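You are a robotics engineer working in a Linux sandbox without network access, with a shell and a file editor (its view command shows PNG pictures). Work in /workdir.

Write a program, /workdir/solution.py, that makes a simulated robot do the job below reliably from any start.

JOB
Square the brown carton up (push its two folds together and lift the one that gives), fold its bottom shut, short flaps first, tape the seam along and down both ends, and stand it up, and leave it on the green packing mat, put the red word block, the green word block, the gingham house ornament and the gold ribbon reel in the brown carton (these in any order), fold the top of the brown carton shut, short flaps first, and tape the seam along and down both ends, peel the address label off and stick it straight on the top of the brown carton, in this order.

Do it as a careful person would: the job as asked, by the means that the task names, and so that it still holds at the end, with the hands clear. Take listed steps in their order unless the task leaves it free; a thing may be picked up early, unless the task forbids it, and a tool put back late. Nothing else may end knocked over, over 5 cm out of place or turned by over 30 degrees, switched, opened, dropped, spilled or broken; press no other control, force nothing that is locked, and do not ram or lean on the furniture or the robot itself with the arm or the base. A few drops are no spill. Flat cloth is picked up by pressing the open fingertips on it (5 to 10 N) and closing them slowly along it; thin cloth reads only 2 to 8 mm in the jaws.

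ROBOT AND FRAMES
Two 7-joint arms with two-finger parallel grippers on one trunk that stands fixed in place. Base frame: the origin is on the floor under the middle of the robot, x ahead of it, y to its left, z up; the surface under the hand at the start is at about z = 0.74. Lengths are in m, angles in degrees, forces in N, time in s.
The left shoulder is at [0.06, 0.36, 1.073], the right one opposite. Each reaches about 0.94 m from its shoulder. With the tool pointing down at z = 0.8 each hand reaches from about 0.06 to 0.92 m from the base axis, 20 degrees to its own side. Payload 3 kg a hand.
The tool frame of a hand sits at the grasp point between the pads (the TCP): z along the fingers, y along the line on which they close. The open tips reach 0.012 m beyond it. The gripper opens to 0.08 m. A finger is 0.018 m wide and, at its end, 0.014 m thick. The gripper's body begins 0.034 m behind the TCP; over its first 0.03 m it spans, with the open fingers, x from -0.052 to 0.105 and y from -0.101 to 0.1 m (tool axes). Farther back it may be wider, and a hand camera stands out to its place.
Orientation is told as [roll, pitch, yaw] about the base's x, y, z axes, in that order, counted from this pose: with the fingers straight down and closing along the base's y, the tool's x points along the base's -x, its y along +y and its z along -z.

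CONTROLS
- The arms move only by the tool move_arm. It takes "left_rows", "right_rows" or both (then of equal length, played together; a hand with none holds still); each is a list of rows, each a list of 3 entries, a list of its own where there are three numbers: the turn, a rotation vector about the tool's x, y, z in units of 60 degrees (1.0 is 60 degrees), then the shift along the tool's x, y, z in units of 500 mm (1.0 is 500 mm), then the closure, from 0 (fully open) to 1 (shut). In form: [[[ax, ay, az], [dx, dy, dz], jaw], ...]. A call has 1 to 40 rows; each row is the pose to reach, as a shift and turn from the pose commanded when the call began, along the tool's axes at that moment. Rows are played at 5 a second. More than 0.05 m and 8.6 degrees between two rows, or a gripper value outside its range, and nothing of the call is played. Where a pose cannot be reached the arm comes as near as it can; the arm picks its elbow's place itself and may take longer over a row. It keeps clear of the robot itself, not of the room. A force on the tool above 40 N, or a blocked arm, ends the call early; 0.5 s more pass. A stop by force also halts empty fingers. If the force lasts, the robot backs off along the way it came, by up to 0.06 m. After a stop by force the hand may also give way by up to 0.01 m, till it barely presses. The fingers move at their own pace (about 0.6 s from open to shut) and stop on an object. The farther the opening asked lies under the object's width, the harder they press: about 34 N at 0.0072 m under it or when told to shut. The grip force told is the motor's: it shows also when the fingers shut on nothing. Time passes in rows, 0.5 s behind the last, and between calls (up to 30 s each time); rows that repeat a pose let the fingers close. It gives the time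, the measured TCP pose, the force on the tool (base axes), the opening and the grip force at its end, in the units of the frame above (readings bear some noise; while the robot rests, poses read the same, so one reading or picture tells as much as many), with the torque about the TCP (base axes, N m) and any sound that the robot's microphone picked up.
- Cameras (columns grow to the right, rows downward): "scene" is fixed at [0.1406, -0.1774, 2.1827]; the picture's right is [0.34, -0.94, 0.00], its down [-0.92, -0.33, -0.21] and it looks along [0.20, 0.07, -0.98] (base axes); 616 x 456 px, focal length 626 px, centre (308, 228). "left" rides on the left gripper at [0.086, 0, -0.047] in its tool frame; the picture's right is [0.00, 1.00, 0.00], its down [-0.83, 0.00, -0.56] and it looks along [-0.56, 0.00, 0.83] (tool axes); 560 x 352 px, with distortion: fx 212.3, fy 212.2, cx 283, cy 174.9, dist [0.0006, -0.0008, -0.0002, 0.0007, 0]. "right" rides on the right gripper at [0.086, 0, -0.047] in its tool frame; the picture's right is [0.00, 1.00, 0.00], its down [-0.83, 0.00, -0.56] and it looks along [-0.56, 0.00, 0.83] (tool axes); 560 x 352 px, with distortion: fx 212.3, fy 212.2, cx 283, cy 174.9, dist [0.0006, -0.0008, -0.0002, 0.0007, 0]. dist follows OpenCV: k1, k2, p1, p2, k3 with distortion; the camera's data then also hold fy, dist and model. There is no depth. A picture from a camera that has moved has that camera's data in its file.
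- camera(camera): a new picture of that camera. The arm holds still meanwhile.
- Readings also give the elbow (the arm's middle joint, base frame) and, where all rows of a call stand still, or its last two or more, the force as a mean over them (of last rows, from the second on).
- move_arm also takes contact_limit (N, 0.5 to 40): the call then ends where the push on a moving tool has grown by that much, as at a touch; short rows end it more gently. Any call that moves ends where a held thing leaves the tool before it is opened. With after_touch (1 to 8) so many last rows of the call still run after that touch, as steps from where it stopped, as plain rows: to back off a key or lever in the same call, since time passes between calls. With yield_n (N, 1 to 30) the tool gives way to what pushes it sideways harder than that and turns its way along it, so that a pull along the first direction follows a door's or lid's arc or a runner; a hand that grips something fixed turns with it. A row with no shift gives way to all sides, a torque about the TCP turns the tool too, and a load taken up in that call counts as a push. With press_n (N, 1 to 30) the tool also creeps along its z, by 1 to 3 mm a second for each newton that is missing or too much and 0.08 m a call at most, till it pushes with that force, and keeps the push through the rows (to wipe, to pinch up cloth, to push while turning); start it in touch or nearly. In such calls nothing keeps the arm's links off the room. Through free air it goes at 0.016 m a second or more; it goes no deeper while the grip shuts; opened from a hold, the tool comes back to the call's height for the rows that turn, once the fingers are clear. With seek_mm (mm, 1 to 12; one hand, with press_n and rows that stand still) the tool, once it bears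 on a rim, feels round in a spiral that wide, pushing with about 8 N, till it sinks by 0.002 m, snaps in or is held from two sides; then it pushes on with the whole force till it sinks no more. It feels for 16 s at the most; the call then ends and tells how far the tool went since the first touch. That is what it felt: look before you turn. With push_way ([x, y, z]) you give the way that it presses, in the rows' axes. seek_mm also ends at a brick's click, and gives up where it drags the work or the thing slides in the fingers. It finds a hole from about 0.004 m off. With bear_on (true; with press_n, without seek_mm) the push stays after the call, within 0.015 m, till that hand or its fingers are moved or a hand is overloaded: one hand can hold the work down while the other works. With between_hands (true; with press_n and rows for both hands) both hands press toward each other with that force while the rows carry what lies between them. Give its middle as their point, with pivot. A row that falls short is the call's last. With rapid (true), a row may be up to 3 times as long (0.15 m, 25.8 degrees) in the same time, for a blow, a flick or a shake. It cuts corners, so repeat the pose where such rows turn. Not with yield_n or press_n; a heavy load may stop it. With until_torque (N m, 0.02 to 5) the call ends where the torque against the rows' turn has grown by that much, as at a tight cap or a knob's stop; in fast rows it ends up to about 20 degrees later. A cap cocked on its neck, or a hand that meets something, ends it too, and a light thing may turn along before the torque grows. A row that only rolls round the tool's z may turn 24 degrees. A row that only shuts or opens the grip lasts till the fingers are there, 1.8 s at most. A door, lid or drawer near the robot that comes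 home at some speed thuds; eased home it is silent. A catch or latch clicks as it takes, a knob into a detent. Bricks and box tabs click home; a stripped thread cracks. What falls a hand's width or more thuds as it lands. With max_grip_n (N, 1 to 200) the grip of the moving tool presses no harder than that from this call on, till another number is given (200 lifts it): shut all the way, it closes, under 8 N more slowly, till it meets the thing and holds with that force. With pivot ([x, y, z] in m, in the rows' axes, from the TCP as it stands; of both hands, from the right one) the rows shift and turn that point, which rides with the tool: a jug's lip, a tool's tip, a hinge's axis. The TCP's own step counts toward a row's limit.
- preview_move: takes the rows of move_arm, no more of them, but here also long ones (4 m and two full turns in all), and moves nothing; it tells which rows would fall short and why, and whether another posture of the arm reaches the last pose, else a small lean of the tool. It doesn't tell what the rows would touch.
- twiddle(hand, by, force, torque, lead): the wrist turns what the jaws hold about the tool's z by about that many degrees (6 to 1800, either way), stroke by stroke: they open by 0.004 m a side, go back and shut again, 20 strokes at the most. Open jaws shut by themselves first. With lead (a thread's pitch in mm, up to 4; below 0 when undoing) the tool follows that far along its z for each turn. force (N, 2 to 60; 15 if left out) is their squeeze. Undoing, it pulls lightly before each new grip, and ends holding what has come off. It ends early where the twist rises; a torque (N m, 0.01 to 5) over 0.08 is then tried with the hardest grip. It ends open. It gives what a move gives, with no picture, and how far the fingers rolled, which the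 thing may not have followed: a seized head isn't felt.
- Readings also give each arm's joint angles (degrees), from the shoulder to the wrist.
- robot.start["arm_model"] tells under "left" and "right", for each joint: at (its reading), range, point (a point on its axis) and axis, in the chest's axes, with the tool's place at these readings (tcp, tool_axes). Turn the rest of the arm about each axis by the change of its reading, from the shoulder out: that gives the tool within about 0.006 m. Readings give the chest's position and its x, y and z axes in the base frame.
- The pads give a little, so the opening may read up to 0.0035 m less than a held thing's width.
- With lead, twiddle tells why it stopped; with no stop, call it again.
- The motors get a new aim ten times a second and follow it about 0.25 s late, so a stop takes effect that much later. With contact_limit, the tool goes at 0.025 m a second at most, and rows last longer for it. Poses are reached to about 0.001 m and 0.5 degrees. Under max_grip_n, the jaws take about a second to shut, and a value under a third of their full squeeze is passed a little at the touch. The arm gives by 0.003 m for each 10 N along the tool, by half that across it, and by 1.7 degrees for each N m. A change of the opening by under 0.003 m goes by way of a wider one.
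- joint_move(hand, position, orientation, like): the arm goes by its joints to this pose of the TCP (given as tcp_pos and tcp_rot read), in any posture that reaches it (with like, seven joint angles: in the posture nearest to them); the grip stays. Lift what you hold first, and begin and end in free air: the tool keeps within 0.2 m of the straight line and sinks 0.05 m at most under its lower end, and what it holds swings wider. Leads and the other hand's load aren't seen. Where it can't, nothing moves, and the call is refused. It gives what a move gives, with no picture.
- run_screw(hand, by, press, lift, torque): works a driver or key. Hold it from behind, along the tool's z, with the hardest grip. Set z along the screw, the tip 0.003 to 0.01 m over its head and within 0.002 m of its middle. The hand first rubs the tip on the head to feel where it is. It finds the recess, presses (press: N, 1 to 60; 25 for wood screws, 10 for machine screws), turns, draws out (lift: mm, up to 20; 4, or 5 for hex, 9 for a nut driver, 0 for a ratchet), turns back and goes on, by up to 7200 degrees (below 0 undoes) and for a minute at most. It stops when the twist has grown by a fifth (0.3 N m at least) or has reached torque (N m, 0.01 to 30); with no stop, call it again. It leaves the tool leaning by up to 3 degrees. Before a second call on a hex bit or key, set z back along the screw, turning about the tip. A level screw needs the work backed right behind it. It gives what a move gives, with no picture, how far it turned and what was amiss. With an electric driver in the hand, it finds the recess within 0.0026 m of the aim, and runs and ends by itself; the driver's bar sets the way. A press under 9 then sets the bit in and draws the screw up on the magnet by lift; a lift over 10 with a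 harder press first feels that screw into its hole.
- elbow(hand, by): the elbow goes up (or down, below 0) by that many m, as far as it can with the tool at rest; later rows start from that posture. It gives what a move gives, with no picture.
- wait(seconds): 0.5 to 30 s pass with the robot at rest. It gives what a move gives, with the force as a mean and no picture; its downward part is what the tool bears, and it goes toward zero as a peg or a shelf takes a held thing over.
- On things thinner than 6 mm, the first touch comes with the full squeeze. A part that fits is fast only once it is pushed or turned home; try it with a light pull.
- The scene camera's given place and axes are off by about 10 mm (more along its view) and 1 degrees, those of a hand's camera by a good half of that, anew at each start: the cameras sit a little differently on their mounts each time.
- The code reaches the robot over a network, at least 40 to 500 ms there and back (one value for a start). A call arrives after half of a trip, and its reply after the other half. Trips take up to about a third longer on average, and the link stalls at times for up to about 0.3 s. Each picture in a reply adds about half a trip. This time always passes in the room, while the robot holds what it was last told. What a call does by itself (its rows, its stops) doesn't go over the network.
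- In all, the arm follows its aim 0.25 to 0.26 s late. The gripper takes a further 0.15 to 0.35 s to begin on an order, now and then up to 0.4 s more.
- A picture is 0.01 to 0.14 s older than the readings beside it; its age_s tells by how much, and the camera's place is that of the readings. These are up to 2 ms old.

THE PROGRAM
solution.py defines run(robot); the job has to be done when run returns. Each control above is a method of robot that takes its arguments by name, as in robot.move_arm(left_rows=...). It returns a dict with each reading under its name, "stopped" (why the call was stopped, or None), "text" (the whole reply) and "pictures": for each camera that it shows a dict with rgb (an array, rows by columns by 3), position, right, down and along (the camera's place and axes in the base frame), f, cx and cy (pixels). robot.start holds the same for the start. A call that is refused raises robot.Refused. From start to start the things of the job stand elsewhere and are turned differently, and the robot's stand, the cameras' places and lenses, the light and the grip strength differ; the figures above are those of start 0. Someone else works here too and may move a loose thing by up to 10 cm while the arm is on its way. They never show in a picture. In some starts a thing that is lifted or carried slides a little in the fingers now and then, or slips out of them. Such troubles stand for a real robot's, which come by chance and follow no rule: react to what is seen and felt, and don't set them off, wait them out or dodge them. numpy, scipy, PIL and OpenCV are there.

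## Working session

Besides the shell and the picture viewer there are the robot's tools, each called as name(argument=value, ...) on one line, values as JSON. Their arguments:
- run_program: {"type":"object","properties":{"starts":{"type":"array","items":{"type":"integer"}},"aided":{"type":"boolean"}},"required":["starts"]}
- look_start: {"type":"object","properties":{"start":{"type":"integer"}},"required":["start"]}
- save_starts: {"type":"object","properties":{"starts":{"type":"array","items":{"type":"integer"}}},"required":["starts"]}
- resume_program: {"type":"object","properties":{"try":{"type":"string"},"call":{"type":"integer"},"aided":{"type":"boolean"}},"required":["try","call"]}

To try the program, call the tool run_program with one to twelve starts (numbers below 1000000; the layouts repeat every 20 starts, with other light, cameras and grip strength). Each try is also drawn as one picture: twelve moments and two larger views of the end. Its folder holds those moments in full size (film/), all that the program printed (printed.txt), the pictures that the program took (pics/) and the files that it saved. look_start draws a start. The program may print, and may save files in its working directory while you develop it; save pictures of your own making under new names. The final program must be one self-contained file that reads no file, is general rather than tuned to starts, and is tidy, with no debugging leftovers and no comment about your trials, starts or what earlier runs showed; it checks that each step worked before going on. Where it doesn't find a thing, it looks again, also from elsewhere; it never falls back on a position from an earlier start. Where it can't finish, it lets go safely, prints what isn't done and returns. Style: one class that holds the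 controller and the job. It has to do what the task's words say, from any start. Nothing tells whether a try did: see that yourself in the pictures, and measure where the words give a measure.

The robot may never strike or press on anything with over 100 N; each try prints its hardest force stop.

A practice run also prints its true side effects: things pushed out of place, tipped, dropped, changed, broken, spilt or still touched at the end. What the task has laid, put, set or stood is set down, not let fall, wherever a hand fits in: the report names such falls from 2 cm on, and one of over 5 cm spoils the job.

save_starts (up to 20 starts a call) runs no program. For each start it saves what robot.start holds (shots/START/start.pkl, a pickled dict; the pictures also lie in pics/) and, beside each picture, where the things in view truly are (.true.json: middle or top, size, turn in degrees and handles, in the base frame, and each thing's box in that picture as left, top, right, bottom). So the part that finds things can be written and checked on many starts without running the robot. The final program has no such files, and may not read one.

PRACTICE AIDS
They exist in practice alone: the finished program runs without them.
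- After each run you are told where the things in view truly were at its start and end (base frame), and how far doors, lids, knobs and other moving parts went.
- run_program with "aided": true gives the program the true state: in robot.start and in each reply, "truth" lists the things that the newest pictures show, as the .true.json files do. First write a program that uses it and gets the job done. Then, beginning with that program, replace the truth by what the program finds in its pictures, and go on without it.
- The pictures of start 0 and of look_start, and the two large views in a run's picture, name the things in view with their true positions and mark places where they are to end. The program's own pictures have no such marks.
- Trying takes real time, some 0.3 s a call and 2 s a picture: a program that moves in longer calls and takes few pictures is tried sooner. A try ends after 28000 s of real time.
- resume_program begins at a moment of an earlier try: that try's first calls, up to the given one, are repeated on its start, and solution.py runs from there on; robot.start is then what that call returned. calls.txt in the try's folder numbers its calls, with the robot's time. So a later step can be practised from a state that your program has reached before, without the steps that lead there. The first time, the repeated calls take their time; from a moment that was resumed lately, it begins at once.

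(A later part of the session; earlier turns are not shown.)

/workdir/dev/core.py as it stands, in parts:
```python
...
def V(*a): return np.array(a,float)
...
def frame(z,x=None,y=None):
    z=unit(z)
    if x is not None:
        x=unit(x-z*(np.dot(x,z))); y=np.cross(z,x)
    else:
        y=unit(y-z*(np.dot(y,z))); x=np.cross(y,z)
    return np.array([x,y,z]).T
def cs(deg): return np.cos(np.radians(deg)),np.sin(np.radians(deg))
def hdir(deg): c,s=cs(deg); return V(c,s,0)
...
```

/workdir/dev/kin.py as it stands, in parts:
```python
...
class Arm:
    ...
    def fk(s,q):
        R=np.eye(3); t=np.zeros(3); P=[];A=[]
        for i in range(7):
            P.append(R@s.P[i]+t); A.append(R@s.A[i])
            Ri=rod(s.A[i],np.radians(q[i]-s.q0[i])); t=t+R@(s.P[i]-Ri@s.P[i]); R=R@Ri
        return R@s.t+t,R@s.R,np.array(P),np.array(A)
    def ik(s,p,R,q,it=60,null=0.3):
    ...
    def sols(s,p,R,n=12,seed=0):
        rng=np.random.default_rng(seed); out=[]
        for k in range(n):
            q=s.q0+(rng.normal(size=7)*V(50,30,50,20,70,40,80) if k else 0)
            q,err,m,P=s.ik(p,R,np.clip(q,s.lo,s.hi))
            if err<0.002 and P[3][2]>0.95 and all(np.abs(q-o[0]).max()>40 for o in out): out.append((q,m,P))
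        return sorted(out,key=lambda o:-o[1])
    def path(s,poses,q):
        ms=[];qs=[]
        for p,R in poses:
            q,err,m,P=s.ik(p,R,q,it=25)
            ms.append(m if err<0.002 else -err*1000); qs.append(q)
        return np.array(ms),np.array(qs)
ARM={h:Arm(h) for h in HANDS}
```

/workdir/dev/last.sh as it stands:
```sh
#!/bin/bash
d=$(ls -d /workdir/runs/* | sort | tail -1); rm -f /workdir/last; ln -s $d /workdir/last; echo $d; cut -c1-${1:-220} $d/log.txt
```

resume_program(try="025_start0", call=214, aided=true)

```text
start 0: the program crashed; ended at 453 s after 50 calls; force stops 0; side effects: order back bottom is still touched; order front bottom is still touched; order gun is still touched; picture: runs/034_start0/film.png
truly, at the start (base frame, m): green packing mat top [0.466, -0.185, 0.74], turned -90.0 degrees; red word block middle [0.48, 0.197, 0.758], turned 6.0 degrees; brown carton inside top [0.416, -0.161, 0.818], turned -80.0 degrees; green word block middle [0.363, 0.28, 0.758], turned -130.0 degrees; gingham house ornament middle [0.381, 0.039, 0.751], turned -166.0 degrees; gold ribbon reel middle [0.38, 0.152, 0.754], turned 53.0 degrees; address label middle [0.611, 0.14, 0.815], turned -110.0 degrees; label feeder middle [0.647, 0.127, 0.777], turned -110.0 degrees; brown carton back top flap middle [0.574, -0.286, 0.751], turned to 0.0 degrees (shut 90.0, open 0.0); brown carton back wall middle [0.486, -0.301, 0.751], turned to 178.0 degrees (shut 90.0, open 0.0); red tape gun middle [0.491, -0.519, 0.769], turned 24.0 degrees; brown carton back bottom flap middle [0.399, -0.316, 0.751], turned to 0.0 degrees (shut 90.0, open 0.0); brown carton front top flap middle [0.548, -0.138, 0.742], turned to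 0.0 degrees (shut 90.0, open 0.0); carton leaflet middle [0.868, -0.276, 0.873], turned -83.0 degrees; brown carton left top flap middle [0.538, -0.104, 0.748], turned to 0.0 degrees (shut 90.0, open 0.0); brown carton left wall middle [0.454, -0.119, 0.748], turned to 2.0 degrees (shut 90.0, open 0.0)
truly, at the end (base frame, m): brown carton middle [0.414, -0.165, 0.866], turned -83.0 degrees; red word block middle [0.48, 0.197, 0.758], turned 6.0 degrees; green word block middle [0.363, 0.28, 0.758], turned -130.0 degrees; gingham house ornament middle [0.381, 0.039, 0.751], turned -166.0 degrees; gold ribbon reel middle [0.38, 0.152, 0.754], turned 53.0 degrees; address label middle [0.611, 0.14, 0.815], turned -110.0 degrees; brown carton left bottom flap middle [0.48, -0.086, 0.91], turned to 94.7 degrees (shut 90.0, open 0.0); brown carton front bottom flap middle [0.452, -0.16, 0.917], turned to 90.4 degrees (shut 90.0, open 0.0); red tape gun middle [0.492, -0.19, 1.075], turned -100.0 degrees; brown carton left wall middle [0.477, -0.048, 0.866], turned to 87.4 degrees (shut 90.0, open 0.0); brown carton back bottom flap middle [0.53, -0.157, 0.917], turned to 90.4 degrees (shut 90.0, open 0.0); brown carton back wall middle [0.568, -0.152, 0.866], turned to 92.6 degrees (shut 90.0, open 0.0); brown carton front top flap middle [0.415, -0.165, 0.778], turned to 1.0 degrees (shut 90.0, open 0.0); label feeder middle [0.647, 0.127, 0.777], turned -110.0 degrees
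truly, parts that move: brown carton back top flap turns from 90 (shut) to 0 (open) degrees: 0 at the start, 0 to 0 on the way, 0 at the end; brown carton back wall turns from 90 (shut) to 0 (open) degrees: 178 at the start, 92.6 to 178 on the way, 92.6 at the end; brown carton back bottom flap turns from 90 (shut) to 0 (open) degrees: 0 at the start, 0 to 90.5 on the way, 90.4 at the end; brown carton front top flap turns from 90 (shut) to 0 (open) degrees: 0 at the start, 0 to 1.1 on the way, 1 at the end; brown carton left top flap turns from 90 (shut) to 0 (open) degrees: 0 at the start, 0 to 0 on the way, 0 at the end; brown carton left wall turns from 90 (shut) to 0 (open) degrees: 2 at the start, 2 to 87.4 on the way, 87.4 at the end; brown carton left bottom flap turns from 90 (shut) to 0 (open) degrees: 94.7 at the start, 94.7 to 94.7 on the way, 94.7 at the end; brown carton front bottom flap turns from 90 (shut) to 0 (open) degrees: 90.4 at the start, 90.4 to 90.4 on the way, 90.4 at the end
Traceback (most recent call last):
  File "solution.py", line 281, in run
    s+=0.018; step(s,z,l,tag='ROLL')
              ~~~~^^^^^^^^^^^^^^^^^^
  File "solution.py", line 262, in step
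    r=go(*[(s,z,l)]*4,v=v); f=V(*r['right_mean force'])+Z*4.1; f=V(f@t,f[2])
  File "solution.py", line 260, in go
    def go(*st,**opt): return c.move(right=[c.gp(C+t*s+Z*z,t,lean) for s,z,lean in st],**opt)
                              ~~~~~~^^^^^^^^^^^^^^^^^^^^^^^^^^^^^^^^^^^^^^^^^^^^^^^^^^^^^^^^^
  File "solution.py", line 78, in move
    s.log('  q',*[s.r[h+'_joint angles'] for h in paths]); raise RuntimeError('out of reach')
                                                           ^^^^^^^^^^^^^^^^^^^^^^^^^^^^^^^^^^
RuntimeError: out of reach
```

```bash
cd /workdir; dev/last.sh 70; dev/m 2 1.2 s0.png r0.png
```

```text
/workdir/runs/034_start0
#4  [-126.,-75.] 3 [-1.2,-0.4] -0.180 0.022 bbf=90 bw=92 fbf=90 ft
#5  [-125.305,-75.] 3 [-1.3,0.3] -0.190 0.022 bbf=90 bw=92 fbf=90 ft
#6  [-124.679,-75.] 3 [-2.,0.2] -0.340 0.022 bbf=90 bw=92 fbf=90 ft
#7 ROLL [-124.679,-60.] 3 [-1.7,0.1] -0.330 0.022 bbf=90 bw=92 fbf=90 
#8  [-124.679,-60.] 3 [-2.,-0.1] -0.280 0.022 bbf=90 bw=92 fbf=90 ft
#9  [-124.105,-60.] 3 [-2.4,-0.1] -0.320 0.022 bbf=90 bw=92 fbf=90 ft
#10 ROLL [-124.105,-45.] 3 [-3.,-0.2] -0.420 0.022 bbf=90 bw=92 fbf=90
#11  [-124.105,-45.] 3 [-2.6,0.] -0.450 0.022 bbf=90 bw=92 fbf=90 ft
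#12  [-123.585,-45.] 3 [-2.9,-0.3] -0.420 0.022 bbf=90 bw=92 fbf=90 ft
#13 ROLL [-123.585,-30.] 3 [-3.7,0.] -0.550 0.022 bbf=90 bw=92 fbf=90 
#14  [-123.585,-30.] 3 [-3.3,-0.2] -0.530 0.022 bbf=90 bw=92 fbf=90 ft
#15  [-123.113,-30.] 3 [-3.4,-0.2] -0.560 0.022 bbf=90 bw=92 fbf=90 ft
#16  [-122.779,-30.] 3 [-3.1,0.4] -0.530 0.022 bbf=90 bw=92 fbf=90 ft
  #17  heard: rip
#17  [-122.138,-30.] 3 [-3.7,0.3] -0.650 0.022 bbf=90 bw=92 fbf=90 ft
  #18  heard: rip
#18 ROLL [-122.138,-15.] 3 [-4.3,-0.3] -0.710 0.022 bbf=90 bw=92 fbf=9
#19  [-122.138,-15.] 3 [-4.,-0.4] -0.670 0.022 bbf=90 bw=92 fbf=90 ft
#20  [-121.753,-15.] 3 [-4.1,-0.2] -0.700 0.022 bbf=90 bw=92 fbf=90 ft
#21 ROLL [-121.753,0.] 3 [-3.1,1.4] -0.430 0.022 bbf=90 bw=92 fbf=90 f
#22  [-129.753,0.] 3 [-0.1,0.1] 0.110 0.022 bbf=90 bw=92 fbf=90 ft
#23  [-129.753,20.] 3 [0.,0.] 0.120 0.022 bbf=90 bw=92 fbf=90 ft
#24  [-106.,20.] 3 [0.1,0.1] 0.100 0.022 bbf=90 bw=92 fbf=90 ft
  #25  heard: rip
#25  [-106.,9.] 3 [-0.2,7.6] 0.180 0.022 bbf=90 bw=92 fbf=90 ft
#26  [-106.,10.824] 3 [-0.2,3.2] 0.200 0.022 bbf=90 bw=92 fbf=90 ft
#27 ROLL [-88.,10.824] 3 [-0.7,7.3] 0.060 0.022 bbf=90 bw=92 fbf=90 ft
#28  [-88.,10.824] 3 [-0.4,7.2] 0.120 0.022 bbf=90 bw=92 fbf=90 ft
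  #29  heard: rip
#29  [-88.,11.692] 3 [0.,0.4] 0.080 0.022 bbf=90 bw=92 fbf=90 ft
#30  [-88.,9.836] 3 [-0.7,4.8] 0.140 0.022 bbf=90 bw=92 fbf=90 ft
  #31  heard: rip
#31 ROLL [-70.,9.836] 3 [-0.9,6.6] 0.110 0.022 bbf=90 bw=92 fbf=90 ft
#32  [-70.,9.836] -10 [-0.1,2.1] 0.180 0.022 bbf=90 bw=92 fbf=90 ft
#33  [-70.,8.284] -10 [-0.7,6.1] 0.310 0.022 bbf=90 bw=92 fbf=90 ft
  #34  heard: rip
#34 ROLL [-52.,8.284] -10 [-0.8,7.] 0.340 0.022 bbf=90 bw=92 fbf=90 ft
#35  [-52.,8.284] -22 [0.1,4.8] 0.470 0.022 bbf=90 bw=92 fbf=90 ft
#36  [-52.,7.792] -22 [0.4,3.8] 0.410 0.022 bbf=90 bw=92 fbf=90 ft
#37  [-52.,6.92] -22 [-0.2,6.4] 0.530 0.022 bbf=90 bw=92 fbf=90 ft
  #38  heard: rip
#38 ROLL [-34.,6.92] -22 [-0.7,7.3] 0.620 0.022 bbf=90 bw=92 fbf=90 ft
#39  [-34.,6.92] -35 [0.1,1.7] 0.160 0.022 bbf=90 bw=92 fbf=90 ft
#40  [-34.,5.204] -35 [-0.5,4.5] 0.540 0.022 bbf=90 bw=92 fbf=90 ft
#41  [-34.,4.608] -35 [0.5,4.6] 0.630 0.022 bbf=90 bw=92 fbf=90 ft
#42  [-34.,4.06] -35 [-0.4,7.2] 0.750 0.022 bbf=90 bw=92 fbf=90 ft
#43  [-34.,4.548] -35 [-0.1,7.] 0.770 0.022 bbf=90 bw=92 fbf=90 ft
  #44  heard: rip
#44 ROLL [-16.,4.964] -35 [-0.6,6.3] 0.710 0.022 bbf=90 bw=92 fbf=90 f
  #45  heard: rip
#45  [-16.,4.964] 10 [0.9,11.3] 0.530 0.024 bbf=90 bw=92 fbf=90 ft
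#46  [-16.,6.964] 10 [1.1,9.5] 0.530 0.024 bbf=90 bw=92 fbf=90 ft
#47  [-16.,8.356] 10 [0.1,4.5] 0.350 0.024 bbf=90 bw=92 fbf=90 ft
#48  [-16.,7.744] 10 [0.5,8.2] 0.430 0.024 bbf=90 bw=92 fbf=90 ft
#49  [-16.,8.64] 10 [0.6,6.8] 0.370 0.024 bbf=90 bw=92 fbf=90 ft
  #50  right hand out of reach, approached as far as the arm can: row 
  q [62.9, -37.4, -34.6, 154.6, -110.4, 39.9, -82.5][ WARN:0@0.009] global loadsave.cpp:275 findDecoder imread_('s0.png'): can't open/read file: check file path/integrity
Traceback (most recent call last):
  File "/workdir/dev/mont.py", line 10, in <module>
    im=cv2.resize(im,None,fx=sc,fy=sc,interpolation=cv2.INTER_CUBIC if sc>1 else cv2.INTER_AREA)
cv2.error: OpenCV(4.12.0) /io/opencv/modules/imgproc/src/resize.cpp:4208: error: (-215:Assertion failed) !ssize.empty() in function 'resize'
```

View /workdir/view/a.png

```text
The path /workdir/view/a.png does not exist. Please provide a valid path.
```

```bash
cd /workdir
grep -h "out of reach" runs/034_start0/log.txt | cut -c1-250; cat > dev/k3.py <<'EOF'
from kin import *
np.set_printoptions(precision=3,suppress=True)
print(ARM['right'].P, ARM['right'].t, ARM['right'].A)
def segd(a,b,c,d):
    A=a+np.linspace(0,1,15)[:,None]*(b-a); B=c+np.linspace(0,1,15)[:,None]*(d-c)
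    return np.linalg.norm(A[:,None]-B[None],axis=-1).min()
def chain(h,q):
    t,R,P,A=ARM[h].fk(q); return [P[1],P[2],P[3],P[4],P[6],t-R[:,2]*0.1,t]
def table(ql,qr):
    L=chain('left',ql);Rr=chain('right',qr)
    print(np.array(L));print(np.array(Rr))
    print(np.array([[segd(L[i],L[i+1],Rr[j],Rr[j+1]) for j in range(6)] for i in range(6)]))
table([23.9, 40.2, 36.2, 86.0, -25.9, 63.6, -18.2],[66.1, 4.7, -4.2, 127.3, -88.0, 71.0, -107.1])
EOF
cd dev; python3 k3.py
```

```text
  #50  right hand out of reach, approached as far as the arm can: row 1 (row 1: the arm would meet the other arm; short by 0.003 m and 0.0 degrees)
[[ 0.06  -0.36   1.073]
 [ 0.06  -0.36   1.073]
 [ 0.054 -0.36   1.389]
 [ 0.137 -0.357  1.39 ]
 [ 0.494 -0.342  1.229]
 [ 0.494 -0.342  1.229]
 [ 0.582 -0.338  1.122]] [ 0.582 -0.338  1.022] [[ 0.     0.     1.   ]
 [-0.058  0.998  0.   ]
 [-0.018 -0.001  1.   ]
 [-0.042  0.999  0.   ]
 [ 0.804  0.034 -0.593]
 [-0.042  0.999  0.   ]
 [ 0.     0.    -1.   ]]
[[ 0.06   0.36   1.073]
 [ 0.246  0.277  1.314]
 [ 0.273  0.212  1.271]
 [ 0.46  -0.114  1.158]
 [ 0.495 -0.192  1.049]
 [ 0.495 -0.192  1.049]
 [ 0.495 -0.189  0.949]]
[[ 0.06  -0.36   1.073]
 [ 0.07  -0.336  1.388]
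 [ 0.109 -0.264  1.381]
 [ 0.271  0.036  1.186]
 [ 0.376  0.078  1.105]
 [ 0.376  0.078  1.105]
 [ 0.469  0.053  1.081]]
[[0.642 0.562 0.274 0.274 0.315 0.315]
 [0.592 0.515 0.196 0.196 0.237 0.237]
 [0.463 0.429 0.098 0.082 0.114 0.114]
 [0.462 0.442 0.242 0.215 0.216 0.184]
 [0.467 0.514 0.348 0.3   0.3   0.248]
 [0.467 0.514 0.348 0.3   0.3   0.248]]
```

View /workdir/runs/033_start0/film.png

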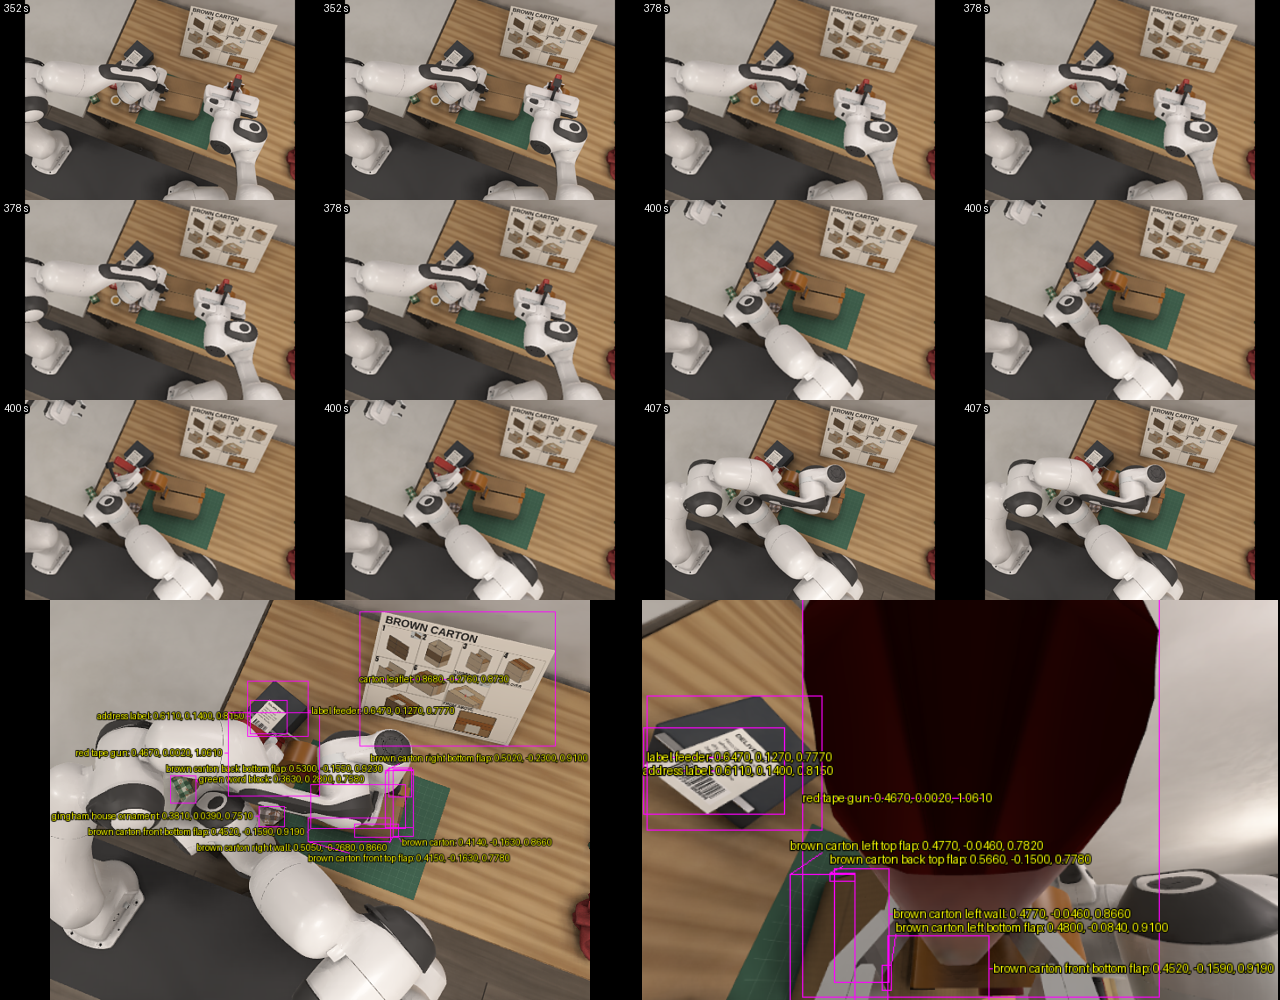

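```bash
cd /workdir; cat > dev/k4.py <<'EOF'
from kin import *
np.set_printoptions(precision=2,suppress=True,linewidth=200)
def gp(roller,t,lean,gam=25,grip=0.045):
    RG=frame(-Z*cs(gam)[0]+X*cs(gam)[1],x=-X).T; PG=RG@V(0.2415-grip,-0.0305,0)
    cc,s=cs(lean); gx=-(Z*cc+t*s); gz=np.cross(Z,t); gy=np.cross(gz,gx)
    R=np.array([gx,gy,gz]).T@RG.T
    return roller-R@PG,R
A=ARM['right']
for yaw in (-115,-130,-145,-160):
  t=hdir(yaw)
  for C in (V(0.47,-0.12,0.9185),V(0.47,-0.2,0.845),V(0.545,-0.12,0.845),V(0.545,-0.2,0.845)):
    out=[]
    mid=gp(C+Z*0.01,t,0)
    for q,m,P in A.sols(*mid,n=8)[:2]:
        fw=[(0.04,0.01,15),(0.08,0.01,35),(0.11,0.01,55),(0.125,-0.02,65),(0.125,-0.06,70),(0.125,-0.06,80)]
        bw=[(-0.05,0.01,0),(-0.11,0.01,0),(-0.125,-0.06,0),(-0.125,-0.06,-15),(-0.125,-0.06,-30),(-0.125,-0.06,-45)]
        m1,q1=A.path([gp(C+t*s+Z*z,t,l) for s,z,l in fw],q); m2,q2=A.path([gp(C+t*s+Z*z,t,l) for s,z,l in bw],q)
        print(yaw,C,q.round().astype(int),'near',m2[::-1].round().astype(int),'far',m1.round().astype(int))
EOF
cd dev; time python3 k4.py
```

```text
-115 [ 0.47 -0.12  0.92] [-28  26  51  97  30 109  53] near [-111  -53   40   57   57   62] far [62 50 43 41 41 43]
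-115 [ 0.47 -0.12  0.92] [ 12  18   4  95  41 117  43] near [-109  -48   38   61   62   62] far [62 50 43 42 42 44]
-115 [ 0.47 -0.2   0.84] [-32  26  47 105  23 107  42] near [-75 -11  46  57  62  68] far [57 49 47 49 51 55]
-115 [ 0.47 -0.2   0.84] [  7  19   2 103  33 114  31] near [-76 -11  48  61  65  65] far [58 50 48 50 52 56]
-115 [ 0.55 -0.12  0.84] [ 11  36   3  78  39 118  41] near [-186 -134  -65   32   37   56] far [65 61 56 56 58 58]
-115 [ 0.55 -0.2   0.84] [  6  33   1  82  34 121  35] near [-151  -94  -36   44   50   57] far [61 61 60 62 61 54]
-130 [ 0.47 -0.12  0.92] [ 10  12   2 105  48 108  48] near [-103  -42   46   65   62   67] far [50 34 24 21 21 23]
-130 [ 0.47 -0.12  0.92] [-35  17  53 107  40 100  54] near [-97 -42  42  60  55  60] far [51 35 25 22 21 23]
-130 [ 0.47 -0.2   0.84] [  5  14  -1 111  42 106  36] near [-77  -5  50  64  71  71] far [47 34 30 30 33 37]
-130 [ 0.47 -0.2   0.84] [-38  19  46 113  33  99  44] near [-77  -4  48  59  65  69] far [47 35 30 30 32 35]
-130 [ 0.55 -0.12  0.84] [ 10  29   1  91  47 107  45] near [-186 -122  -50   43   51   63] far [62 44 35 34 36 39]
-130 [ 0.55 -0.12  0.84] [-25  36  46  93  30  96  56] near [-182 -117  -51   41   48   57] far [61 44 34 33 34 37]
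-130 [ 0.55 -0.2   0.84] [  5  27  -1  93  43 112  40] near [-154  -93  -28   48   55   65] far [63 48 42 42 44 47]
-130 [ 0.55 -0.2   0.84] [-30  33  43  95  28 102  51] near [-154  -93  -26   46   52   60] far [62 48 41 41 42 45]
-145 [ 0.47 -0.12  0.92] [  8   4   2 116  56  97  52] near [-79  -7  46  65  60  64] far [39 19  5  1  1  3]
-145 [ 0.47 -0.12  0.92] [-42   7  55 116  52  93  55] near [-76  -6  40  58  53  59] far [40 21  7  3  2  3]
-145 [ 0.47 -0.2   0.84] [  3   8  -2 120  50  97  41] near [-58  33  54  68  71  63] far [36 19 11 11 14 19]
-145 [ 0.47 -0.2   0.84] [-42  12  46 121  45  92  45] near [-58  31  50  63  63  61] far [37 21 12 11 13 17]
-145 [ 0.55 -0.12  0.84] [  8  21   1 103  55  95  49] near [-168  -99  -15   51   59   66] far [49 28 15 13 16 20]
-145 [ 0.55 -0.12  0.84] [-33  29  49 105  39  83  58] near [-162 -100  -16   49   53   58] far [49 29 16 13 15 18]
-145 [ 0.55 -0.2   0.84] [  4  20  -3 103  51 101  44] near [-146  -75   29   54   62   71] far [50 32 22 21 24 27]
-145 [ 0.55 -0.2   0.84] [-37  26  44 105  38  91  53] near [-147  -79   29   52   58   62] far [50 33 23 21 22 25]
-160 [ 0.47 -0.12  0.92] [-47  -6  54 125  66  89  55] near [-39  23  40  57  52  57] far [  29    7 -243 -258 -783 -233]
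-160 [ 0.47 -0.12  0.92] [  6  -3   3 126  63  85  56] near [-36  26  45  63  58  58] far [  28    5 -256 -256 -783 -233]
-160 [ 0.47 -0.2   0.84] [  2   2  -2 129  58  88  45] near [-32  36  55  68  66  54] far [  25    5 -102 -113  -48    2]
-160 [ 0.47 -0.2   0.84] [-45   2  45 130  57  86  46] near [-31  32  48  66  62  53] far [ 26   7 -62 -85 -52   1]
-160 [ 0.55 -0.12  0.84] [  7  14   2 114  63  83  51] near [-127  -53   40   59   60   65] far [ 38  15 -29 -75  -2   4]
-160 [ 0.55 -0.12  0.84] [-41  22  55 115  50  71  58] near [-126  -57   38   55   53   57] far [ 38  16 -15 -60  -6   3]
-160 [ 0.55 -0.2   0.84] [  2  13  -3 114  59  90  48] near [-120  -42   43   61   64   68] far [39 17  3  1  5 10]
-160 [ 0.55 -0.2   0.84] [-44  19  47 115  49  81  53] near [-117  -45   42   57   56   61] far [39 19  5  2  5  8]
real	0m4.193s
user	0m4.218s
sys	0m0.071s
```

```bash
cd /workdir; cat > dev/k4.py <<'EOF'
from kin import *
np.set_printoptions(precision=2,suppress=True,linewidth=200)
def gp(roller,t,lean,gam=25,grip=0.045):
    RG=frame(-Z*cs(gam)[0]+X*cs(gam)[1],x=-X).T; PG=RG@V(0.2415-grip,-0.0305,0)
    cc,s=cs(lean); gx=-(Z*cc+t*s); gz=np.cross(Z,t); gy=np.cross(gz,gx)
    R=np.array([gx,gy,gz]).T@RG.T
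    return roller-R@PG,R
def pts(h,q):
    t,R,P,A=ARM[h].fk(q); c=[P[1],P[2],P[3],P[4]-(P[3]-P[2])*0+0*P[4],P[6]-R[:,2]*0.1,t-R[:,2]*0.1]
    k=np.linspace(0,1,8)[:,None]
    return np.vstack([a+k*(b-a) for a,b in zip(c,c[1:])])
def dist(ql,qr): return np.linalg.norm(pts('left',ql)[:,None]-pts('right',qr)[None],axis=-1).min()
A=ARM['right']; B=ARM['left']
def solve(A,pose,q):
    q,e,m,P=A.ik(*pose,q,null=0.05); return q,e<0.002,m
if __name__=='__main__':
 for yaw in (-105,-120,-135,-145):
  t=hdir(yaw); ex=0.1125*abs(t[0])+0.078*abs(t[1]); ey=0.1125*abs(t[1])+0.078*abs(t[0])
  for C in (V(0.46,-0.12,0.9185),V(0.46,-0.2,0.9185),V(0.46,-0.12,0.845),V(0.41+ex,-0.13,0.845),V(0.41+ex,-0.2,0.845)):
    reach=-99
    for d in range(-60,100,10):
        q,ok,m=solve(A,gp(C-t*0.122-Z*0.055+X*d/1000,t,3),[8,20,0,100,45,108,45])
        if not ok: break
        reach=d
    ds=[]
    for tilt in (0,25):
        RL=frame(-Z*cs(tilt)[0]-t*cs(tilt)[1],x=t)
        ql,ok,ml=solve(B,(C+t*0.075+Z*0.012,RL),[-45,20,0,110,0,80,-80])
        ds+=[round(min(dist(ql,solve(A,gp(C+t*s+Z*z,t,l),[8,20,0,100,45,108,45])[0]) for s,z,l in ((-0.122,-0.055,3),(-0.11,0.012,0),(-0.03,0.012,-22)))*1000),round(ml)]
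    RL=frame(-Z*cs(20)[0]+t*cs(20)[1],x=-t)
    ql2,ok,ml2=solve(B,(C-t*0.05+Z*0.012,RL),[-45,20,0,110,0,80,60])
    far=[solve(A,gp(C+t*s+Z*z,t,l),[-10,-10,0,140,60,80,0]) for s,z,l in ((0.1,0.012,60),(0.125,-0.055,72))]
    print(yaw,C,'reach',reach,'dist,margin',ds,ql.round().astype(int),'far',[round(f[2]) for f in far],far[1][0].round().astype(int),round(min(dist(ql2,f[0]) for f in far)*1000),round(ml2))
EOF
cd dev; time python3 k4.py
```

```text
-105 [ 0.46 -0.12  0.92] reach 80 dist,margin [118, 1, 125, 9] [-76 -70 106  75  43  89 110] far [54, 55] [-17  24  -6 119  20 118 -64] 393 0
-105 [ 0.46 -0.2   0.92] reach 90 dist,margin [134, 0, 144, 0] [-103  -78  119   25   39  105  119] far [50, 57] [-22  29  -8 111  12 122 -70] 393 0
-105 [ 0.46 -0.12  0.84] reach 90 dist,margin [147, 4, 176, 7] [-78 -73 112  76  44  83 112] far [52, 56] [-17  34  -5 118  20 111 -67] 390 0
-105 [ 0.51 -0.13  0.84] reach 40 dist,margin [105, 4, 104, 5] [-90 -76 115  61  41  86 114] far [59, 59] [-18  40  -4 105  21 116 -64] 390 0
-105 [ 0.51 -0.2   0.84] reach 60 dist,margin [138, 1, 142, 0] [ 67  71 -18  36  -1  90 119] far [55, 55] [-22  44  -5  97  15 121 -68] 391 0
-120 [ 0.46 -0.12  0.92] reach 90 dist,margin [129, 2, 155, 22] [-68 -66 106  87  39  78  97] far [35, 34] [-17  12 -11 140  27 109 -63] 389 0
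-120 [ 0.46 -0.2   0.92] reach 90 dist,margin [136, 2, 166, 13] [-81 -73 109  59  41  90 106] far [42, 43] [-22  18 -15 131  20 114 -68] 389 0
-120 [ 0.46 -0.12  0.84] reach 90 dist,margin [155, 6, 193, 20] [-70 -69 113  88  40  71  99] far [33, 36] [-17  23 -10 138  28 101 -68] 390 0
-120 [ 0.53 -0.13  0.84] reach 40 dist,margin [101, 8, 106, 19] [-85 -71 118  73  36  73 100] far [47, 49] [-18  30  -7 125  31 106 -64] 390 0
-120 [ 0.53 -0.2   0.84] reach 50 dist,margin [130, 6, 136, 8] [-103  -81  122   33   34   89  111] far [54, 57] [-22  34 -10 117  25 111 -67] 390 0
-135 [ 0.46 -0.12  0.92] reach 90 dist,margin [149, 7, 172, 35] [-60 -62 107  99  37  66  84] far [15, 13] [-19  -2 -15 161  35 100 -61] 388 0
-135 [ 0.46 -0.2   0.92] reach 90 dist,margin [145, 6, 178, 29] [-71 -68 110  76  38  76  90] far [24, 23] [-24   5 -21 151  25 106 -65] 389 0
-135 [ 0.46 -0.12  0.84] reach 90 dist,margin [172, 11, 206, 33] [-64 -64 114 100  38  59  86] far [14, 17] [-18  14 -14 157  38  92 -71] 390 0
-135 [ 0.54 -0.13  0.84] reach 50 dist,margin [137, 19, 146, 33] [-80 -65 121  86  32  60  86] far [29, 30] [-17  21 -10 144  43  96 -66] 390 0
-135 [ 0.54 -0.2   0.84] reach 70 dist,margin [137, 17, 163, 26] [-88 -73 121  62  33  72  92] far [35, 37] [-22  25 -14 137  36 102 -67] 390 0
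-145 [ 0.46 -0.12  0.92] reach 90 dist,margin [166, 15, 189, 40] [-56 -59 106 106  36  59  75] far [3, 0] [-23 -14 -15 174  40  95 -58] 381 0
-145 [ 0.46 -0.2   0.92] reach 90 dist,margin [157, 13, 186, 34] [-65 -65 110  86  36  68  81] far [11, 10] [-27  -5 -24 164  28 100 -62] 389 0
-145 [ 0.46 -0.12  0.84] reach 90 dist,margin [187, 18, 221, 38] [-60 -61 115 107  37  51  77] far [1, 5] [-17   8 -15 169  47  86 -73] 373 0
-145 [ 0.55 -0.13  0.84] reach 80 dist,margin [156, 26, 177, 39] [-77 -60 122  94  29  51  78] far [16, 17] [-16  14 -11 157  53  90 -68] 379 0
-145 [ 0.55 -0.2   0.84] reach 80 dist,margin [151, 24, 178, 30] [-83 -69 122  74  31  61  82] far [22, 24] [-21  18 -16 150  43  95 -68] 390 0
real	0m7.336s
user	0m7.295s
sys	0m0.085s
```

```bash
cd /workdir/dev; sed -i 's/\[-45,20,0,110,0,80,-80\]/[55,20,0,110,0,80,95]/; s/\[-45,20,0,110,0,80,60\]/[45,20,0,110,0,80,-80]/; s/for yaw in (-105,-120,-135,-145)/for yaw in (-120,-130,-140)/' k4.py; python3 k4.py
```

```text
-120 [ 0.46 -0.12  0.92] reach 90 dist,margin [129, 10, 150, 6] [ 98  45 -46  89   9  69 113] far [35, 34] [-17  12 -11 140  27 109 -63] 390 58
-120 [ 0.46 -0.2   0.92] reach 90 dist,margin [136, 8, 159, 3] [ 89  59 -43  61  14  83 116] far [42, 43] [-22  18 -15 131  20 114 -68] 390 70
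-120 [ 0.46 -0.12  0.84] reach 90 dist,margin [155, 14, 191, 7] [ 99  53 -47  90  17  64 112] far [33, 36] [-17  23 -10 138  28 101 -68] 390 58
-120 [ 0.53 -0.13  0.84] reach 40 dist,margin [101, 17, 101, 7] [ 83  57 -38  75   9  67 112] far [47, 49] [-18  30  -7 125  31 106 -64] 390 63
-120 [ 0.53 -0.2   0.84] reach 50 dist,margin [130, 13, 132, 1] [ 70  74 -28  35   5  86 118] far [54, 57] [-22  34 -10 117  25 111 -67] 390 56
-130 [ 0.46 -0.12  0.92] reach 90 dist,margin [142, 17, 166, 5] [ 90  35 -33  97  -6  62 114] far [22, 20] [-18   3 -14 154  32 103 -62] 390 63
-130 [ 0.46 -0.2   0.92] reach 90 dist,margin [141, 15, 171, 6] [ 86  49 -30  73  -1  73 113] far [30, 30] [-23   9 -19 144  24 108 -66] 390 68
-130 [ 0.46 -0.12  0.84] reach 90 dist,margin [165, 20, 200, 8] [ 95  44 -38  98   3  55 111] far [20, 23] [-18  17 -12 151  35  95 -70] 390 62
-130 [ 0.54 -0.13  0.84] reach 50 dist,margin [123, 25, 133, 10] [ 79  50 -29  83  -2  59 109] far [35, 36] [-17  24  -9 138  39 100 -65] 390 59
-130 [ 0.54 -0.2   0.84] reach 60 dist,margin [133, 21, 148, 8] [ 74  63 -25  57  -1  72 111] far [41, 44] [-22  28 -13 130  32 105 -67] 390 51
-140 [ 0.46 -0.12  0.92] reach 90 dist,margin [157, 25, 180, 6] [ 83  28 -22 104 -17  56 113] far [9, 6] [-20  -8 -16 168  37  97 -60] 390 68
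-140 [ 0.46 -0.2   0.92] reach 90 dist,margin [151, 23, 181, 9] [ 83  41 -22  83 -11  65 110] far [18, 17] [-25   0 -23 157  27 103 -63] 390 65
-140 [ 0.46 -0.12  0.84] reach 90 dist,margin [180, 27, 213, 8] [ 89  37 -29 105 -10  48 111] far [8, 11] [-18  11 -15 163  42  89 -72] 390 67
-140 [ 0.55 -0.13  0.84] reach 60 dist,margin [146, 33, 161, 15] [ 77  45 -26  91  -9  51 104] far [22, 24] [-16  17 -11 150  47  93 -67] 390 55
-140 [ 0.55 -0.2   0.84] reach 70 dist,margin [143, 29, 170, 14] [ 75  56 -22  70  -7  62 105] far [29, 31] [-22  21 -15 143  39  98 -68] 390 47
```

```bash
cd /workdir
tail -1 runs/034_start0/truth.jsonl | python3 -c "
import json,sys
for t in json.loads(sys.stdin.read())['truth']:
    if 'carton' in t['name'] or 'gun' in t['name']: print({k:v for k,v in t.items() if k not in ('box',)})
"; sed -n '/^def run/,$p' runs/022_start0/solution.py; cat runs/022_start0/log.txt | cut -c1-150; sed -n '/^def run/,$p' runs/008_start0/solution.py;  sed -n '/^def run/,$p' runs/009_start0/solution.py
```

```text
{'name': 'brown carton', 'centre': [0.414, -0.165, 0.866], 'size': [0.22, 0.101, 0.004], 'yaw': -83.0, 'tilt': 90, 'foot_top_z': [0.816, 0.917]}
{'name': 'brown carton inside', 'top': [0.491, -0.155, 0.911], 'size': [0.208, 0.138], 'yaw': -83.0}
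{'name': 'brown carton left bottom flap', 'centre': [0.48, -0.086, 0.91], 'handles': [[0.507, -0.113, 0.907]], 'moves': 'turns', 'axis': [1.0, 0.08, 0.0], 'pivot': [0.478, -0.048, 0.913], 'now': 94.7, 'shut_open': [90.0, 0.0]}
{'name': 'brown carton front bottom flap', 'centre': [0.452, -0.16, 0.917], 'handles': [[0.477, -0.121, 0.916]], 'moves': 'turns', 'axis': [-0.12, 0.99, 0.0], 'pivot': [0.414, -0.165, 0.917], 'now': 90.4, 'shut_open': [90.0, 0.0]}
{'name': 'red tape gun', 'centre': [0.492, -0.19, 1.075], 'size': [0.307, 0.125, 0.058], 'yaw': -101.0, 'tilt': 89, 'foot_top_z': [0.917, 1.232], 'handles': [[0.492, -0.167, 1.167]]}
{'name': 'brown carton left wall', 'centre': [0.477, -0.048, 0.866], 'moves': 'turns', 'axis': [0.0, 0.0, 1.0], 'pivot': [0.552, -0.044, 0.866], 'now': 87.4, 'shut_open': [90.0, 0.0]}
{'name': 'brown carton back bottom flap', 'centre': [0.53, -0.157, 0.917], 'handles': [[0.505, -0.196, 0.916]], 'moves': 'turns', 'axis': [0.12, -0.99, 0.0], 'pivot': [0.568, -0.152, 0.917], 'now': 90.4, 'shut_open': [90.0, 0.0]}
{'name': 'brown carton back wall', 'centre': [0.568, -0.152, 0.866], 'moves': 'turns', 'axis': [0.0, 0.0, 1.0], 'pivot': [0.579, -0.262, 0.866], 'now': 92.6, 'shut_open': [90.0, 0.0]}
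{'name': 'brown carton right bottom flap', 'centre': [0.502, -0.232, 0.91], 'handles': [[0.475, -0.204, 0.907]], 'moves': 'turns', 'axis': [-1.0, -0.08, 0.0], 'pivot': [0.505, -0.27, 0.913], 'now': 95.3, 'shut_open': [90.0, 0.0]}
{'name': 'brown carton front top flap', 'centre': [0.415, -0.165, 0.778], 'handles': [[0.415, -0.165, 0.748]], 'moves': 'turns', 'axis': [0.12, -0.99, 0.0], 'pivot': [0.414, -0.165, 0.816], 'now': 1.0, 'shut_open': [90.0, 0.0]}
def run(robot):
    c=Dev(robot); c.wait(0.5)
    u=hdir(-88); C=V(0.4803,-0.1595,0.913); w=np.cross(Z,u)
    def hand(h,th,gap=0,up=0):
        k=-1 if h=='left' else 1; R=c.side(h,u,np.interp(th,[110,140],[8,0]))
        p,R,j=c.on_flap(C+k*u*0.1115,-k*u,th,np.interp(th,[0,70,110,160],[0.055,0.052,0.038,0.034]),R,1,gap); return p+Z*up,R,0.3
    def both(*st,**opt):
        r=c.move(left=[hand('left',*s) for s in st],right=[hand('right',*s) for s in st],**opt)
        if r['stopped']: raise RuntimeError
    both((70,0,0.05)); both((70,),v=0.08)
    for top,t in ((130,15),(140,0.5),(150,0.5),(158,0.5),(166,0.5)):
        both(*[(a,) for a in np.linspace(90,top,6)],v=0.06); c.st(top,t)
        both(*[(a,) for a in np.linspace(top,65,6)],v=0.08); c.st('rest')
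    both((70,0,0.1))
#5 130 L [-0.34,-1.57,3.47] R [-0.07,2.83,2.12] bbf=-44 btf=0 bw=89 fbf=-44 lbf=130 ltf=0 lw=90 rbf=126 rtf=0 rw=90
#7 rest L [-0.11,-0.06,-0.15] R [0.16,-0.16,0.03] bbf=-44 btf=0 bw=90 fbf=-44 lbf=78 ltf=0 lw=89 rbf=74 rtf=0 rw=89
#9 140 L [-0.11,-5.03,5.62] R [0.31,3.39,2.16] bbf=-49 btf=0 bw=90 fbf=-46 lbf=137 ltf=0 lw=89 rbf=137 rtf=0 rw=89
#11 rest L [0.02,0.12,0.15] R [0.01,0.04,0.14] bbf=-44 bw=90 fbf=-44 ftf=0 lbf=81 ltf=0 lw=89 rbf=79 rtf=0 rw=89
#13 150 L [-0.51,-5.08,3.89] R [0.02,5.69,5.05] bbf=-49 btf=0 bw=90 fbf=-50 lbf=144 ltf=0 lw=89 rbf=144 rtf=0 rw=89
#15 rest L [-0.2,-0.08,-0.29] R [0.01,0.2,0.39] bbf=-44 btf=0 bw=90 fbf=-44 lbf=85 ltf=0 lw=89 rbf=84 rtf=0 rw=89
#17 158 L [-0.12,-6.42,5.28] R [0.55,6.12,4.83] bbf=-55 btf=0 bw=90 fbf=-53 lbf=150 ltf=0 lw=89 rbf=154 rtf=0 rw=89
#19 rest L [-0.03,0.03,0.01] R [0.03,-0.26,-0.02] bbf=-44 bw=90 fbf=-44 ftf=0 lbf=89 ltf=0 lw=89 rbf=90 rtf=0 rw=89
#21 166 L [0.6,-7.32,5.15] R [0.06,7.52,5.45] bbf=-57 btf=1 bw=90 fbf=-57 lbf=161 ltf=0 lw=89 rbf=162 rtf=0 rw=89
#23 rest L [-0.24,0.,0.37] R [0.18,0.,0.18] bbf=-44 btf=1 bw=91 fbf=-44 lbf=94 ltf=0 lw=88 rbf=95 rtf=0 rw=88
def run(robot):
    c=Core(robot); c.wait(0.5)
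    a,b,u=c.cartonT(); u[2]=0; u=unit(u); v=np.cross(Z,u)
    L,W=0.22,0.15
    th=c.T['brown carton left wall']['now']; cc,ss=cs(th)
    A=a-W*(u*cc+Z*ss); c.log('A',A)
    def st(tag=''):
        r=c.wait(0.5)
        c.log('#%d'%c.n,tag,c.pose('right')[0],V(*r['left_mean force']),V(*r['right_mean force']),c.T['brown carton left wall']['pivot'],c.T['brown carton left wall']['now'])
    def pose(th,r,t,off=0.004):
        cc,ss=cs(th); tip=A+r*(u*cc+Z*ss)+off*(u*ss-Z*cc)
        ct,st_=cs(t); R=frame(-u*st_-Z*ct,x=-u)
        return tip-R@V(0.009,0,0.012),R
    c.move(right=pose(60,0.153,40),v=0.02,w=15); st()
    c.move(right=[pose(58,0.145,45),pose(58,0.13,50)],v=0.02,w=15); st()
    for th in (50,40,30): c.move(right=pose(th,0.13,50),v=0.05); st(th)
    for th in (45,60,75,90): c.move(right=pose(th,0.13,50 if th<70 else 35),v=0.05); st(th)
    c.pic('scene','s0')
    for th in (80,70,60,50): c.move(right=pose(th,0.13,50 if th<70 else 35),v=0.05); st(th)
def run(robot):
    c=Core(robot); c.wait(0.5)
    a,b,u=c.cartonT(); u[2]=0; u=unit(u); v=np.cross(Z,u)
    def st(tag='',t=1.0):
        r=c.wait(t)
        c.log('#%d'%c.n,tag,c.pose('right')[0],V(*r['left_mean force']),V(*r['right_mean force']),c.T['brown carton left wall']['pivot'],c.T['brown carton left wall']['now'])
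    p,R=c.cmd['right']; d=u*0.5+Z*0.86
    for k in (0.004,0.007,0.010,0.012,0.014,0.017,0.02):
        c.move(right=(p+d*k,R)); st(k)
    c.move(right=(p+d*0.1,R)); st(); st('',10)
    c.pic('scene','s0')
```

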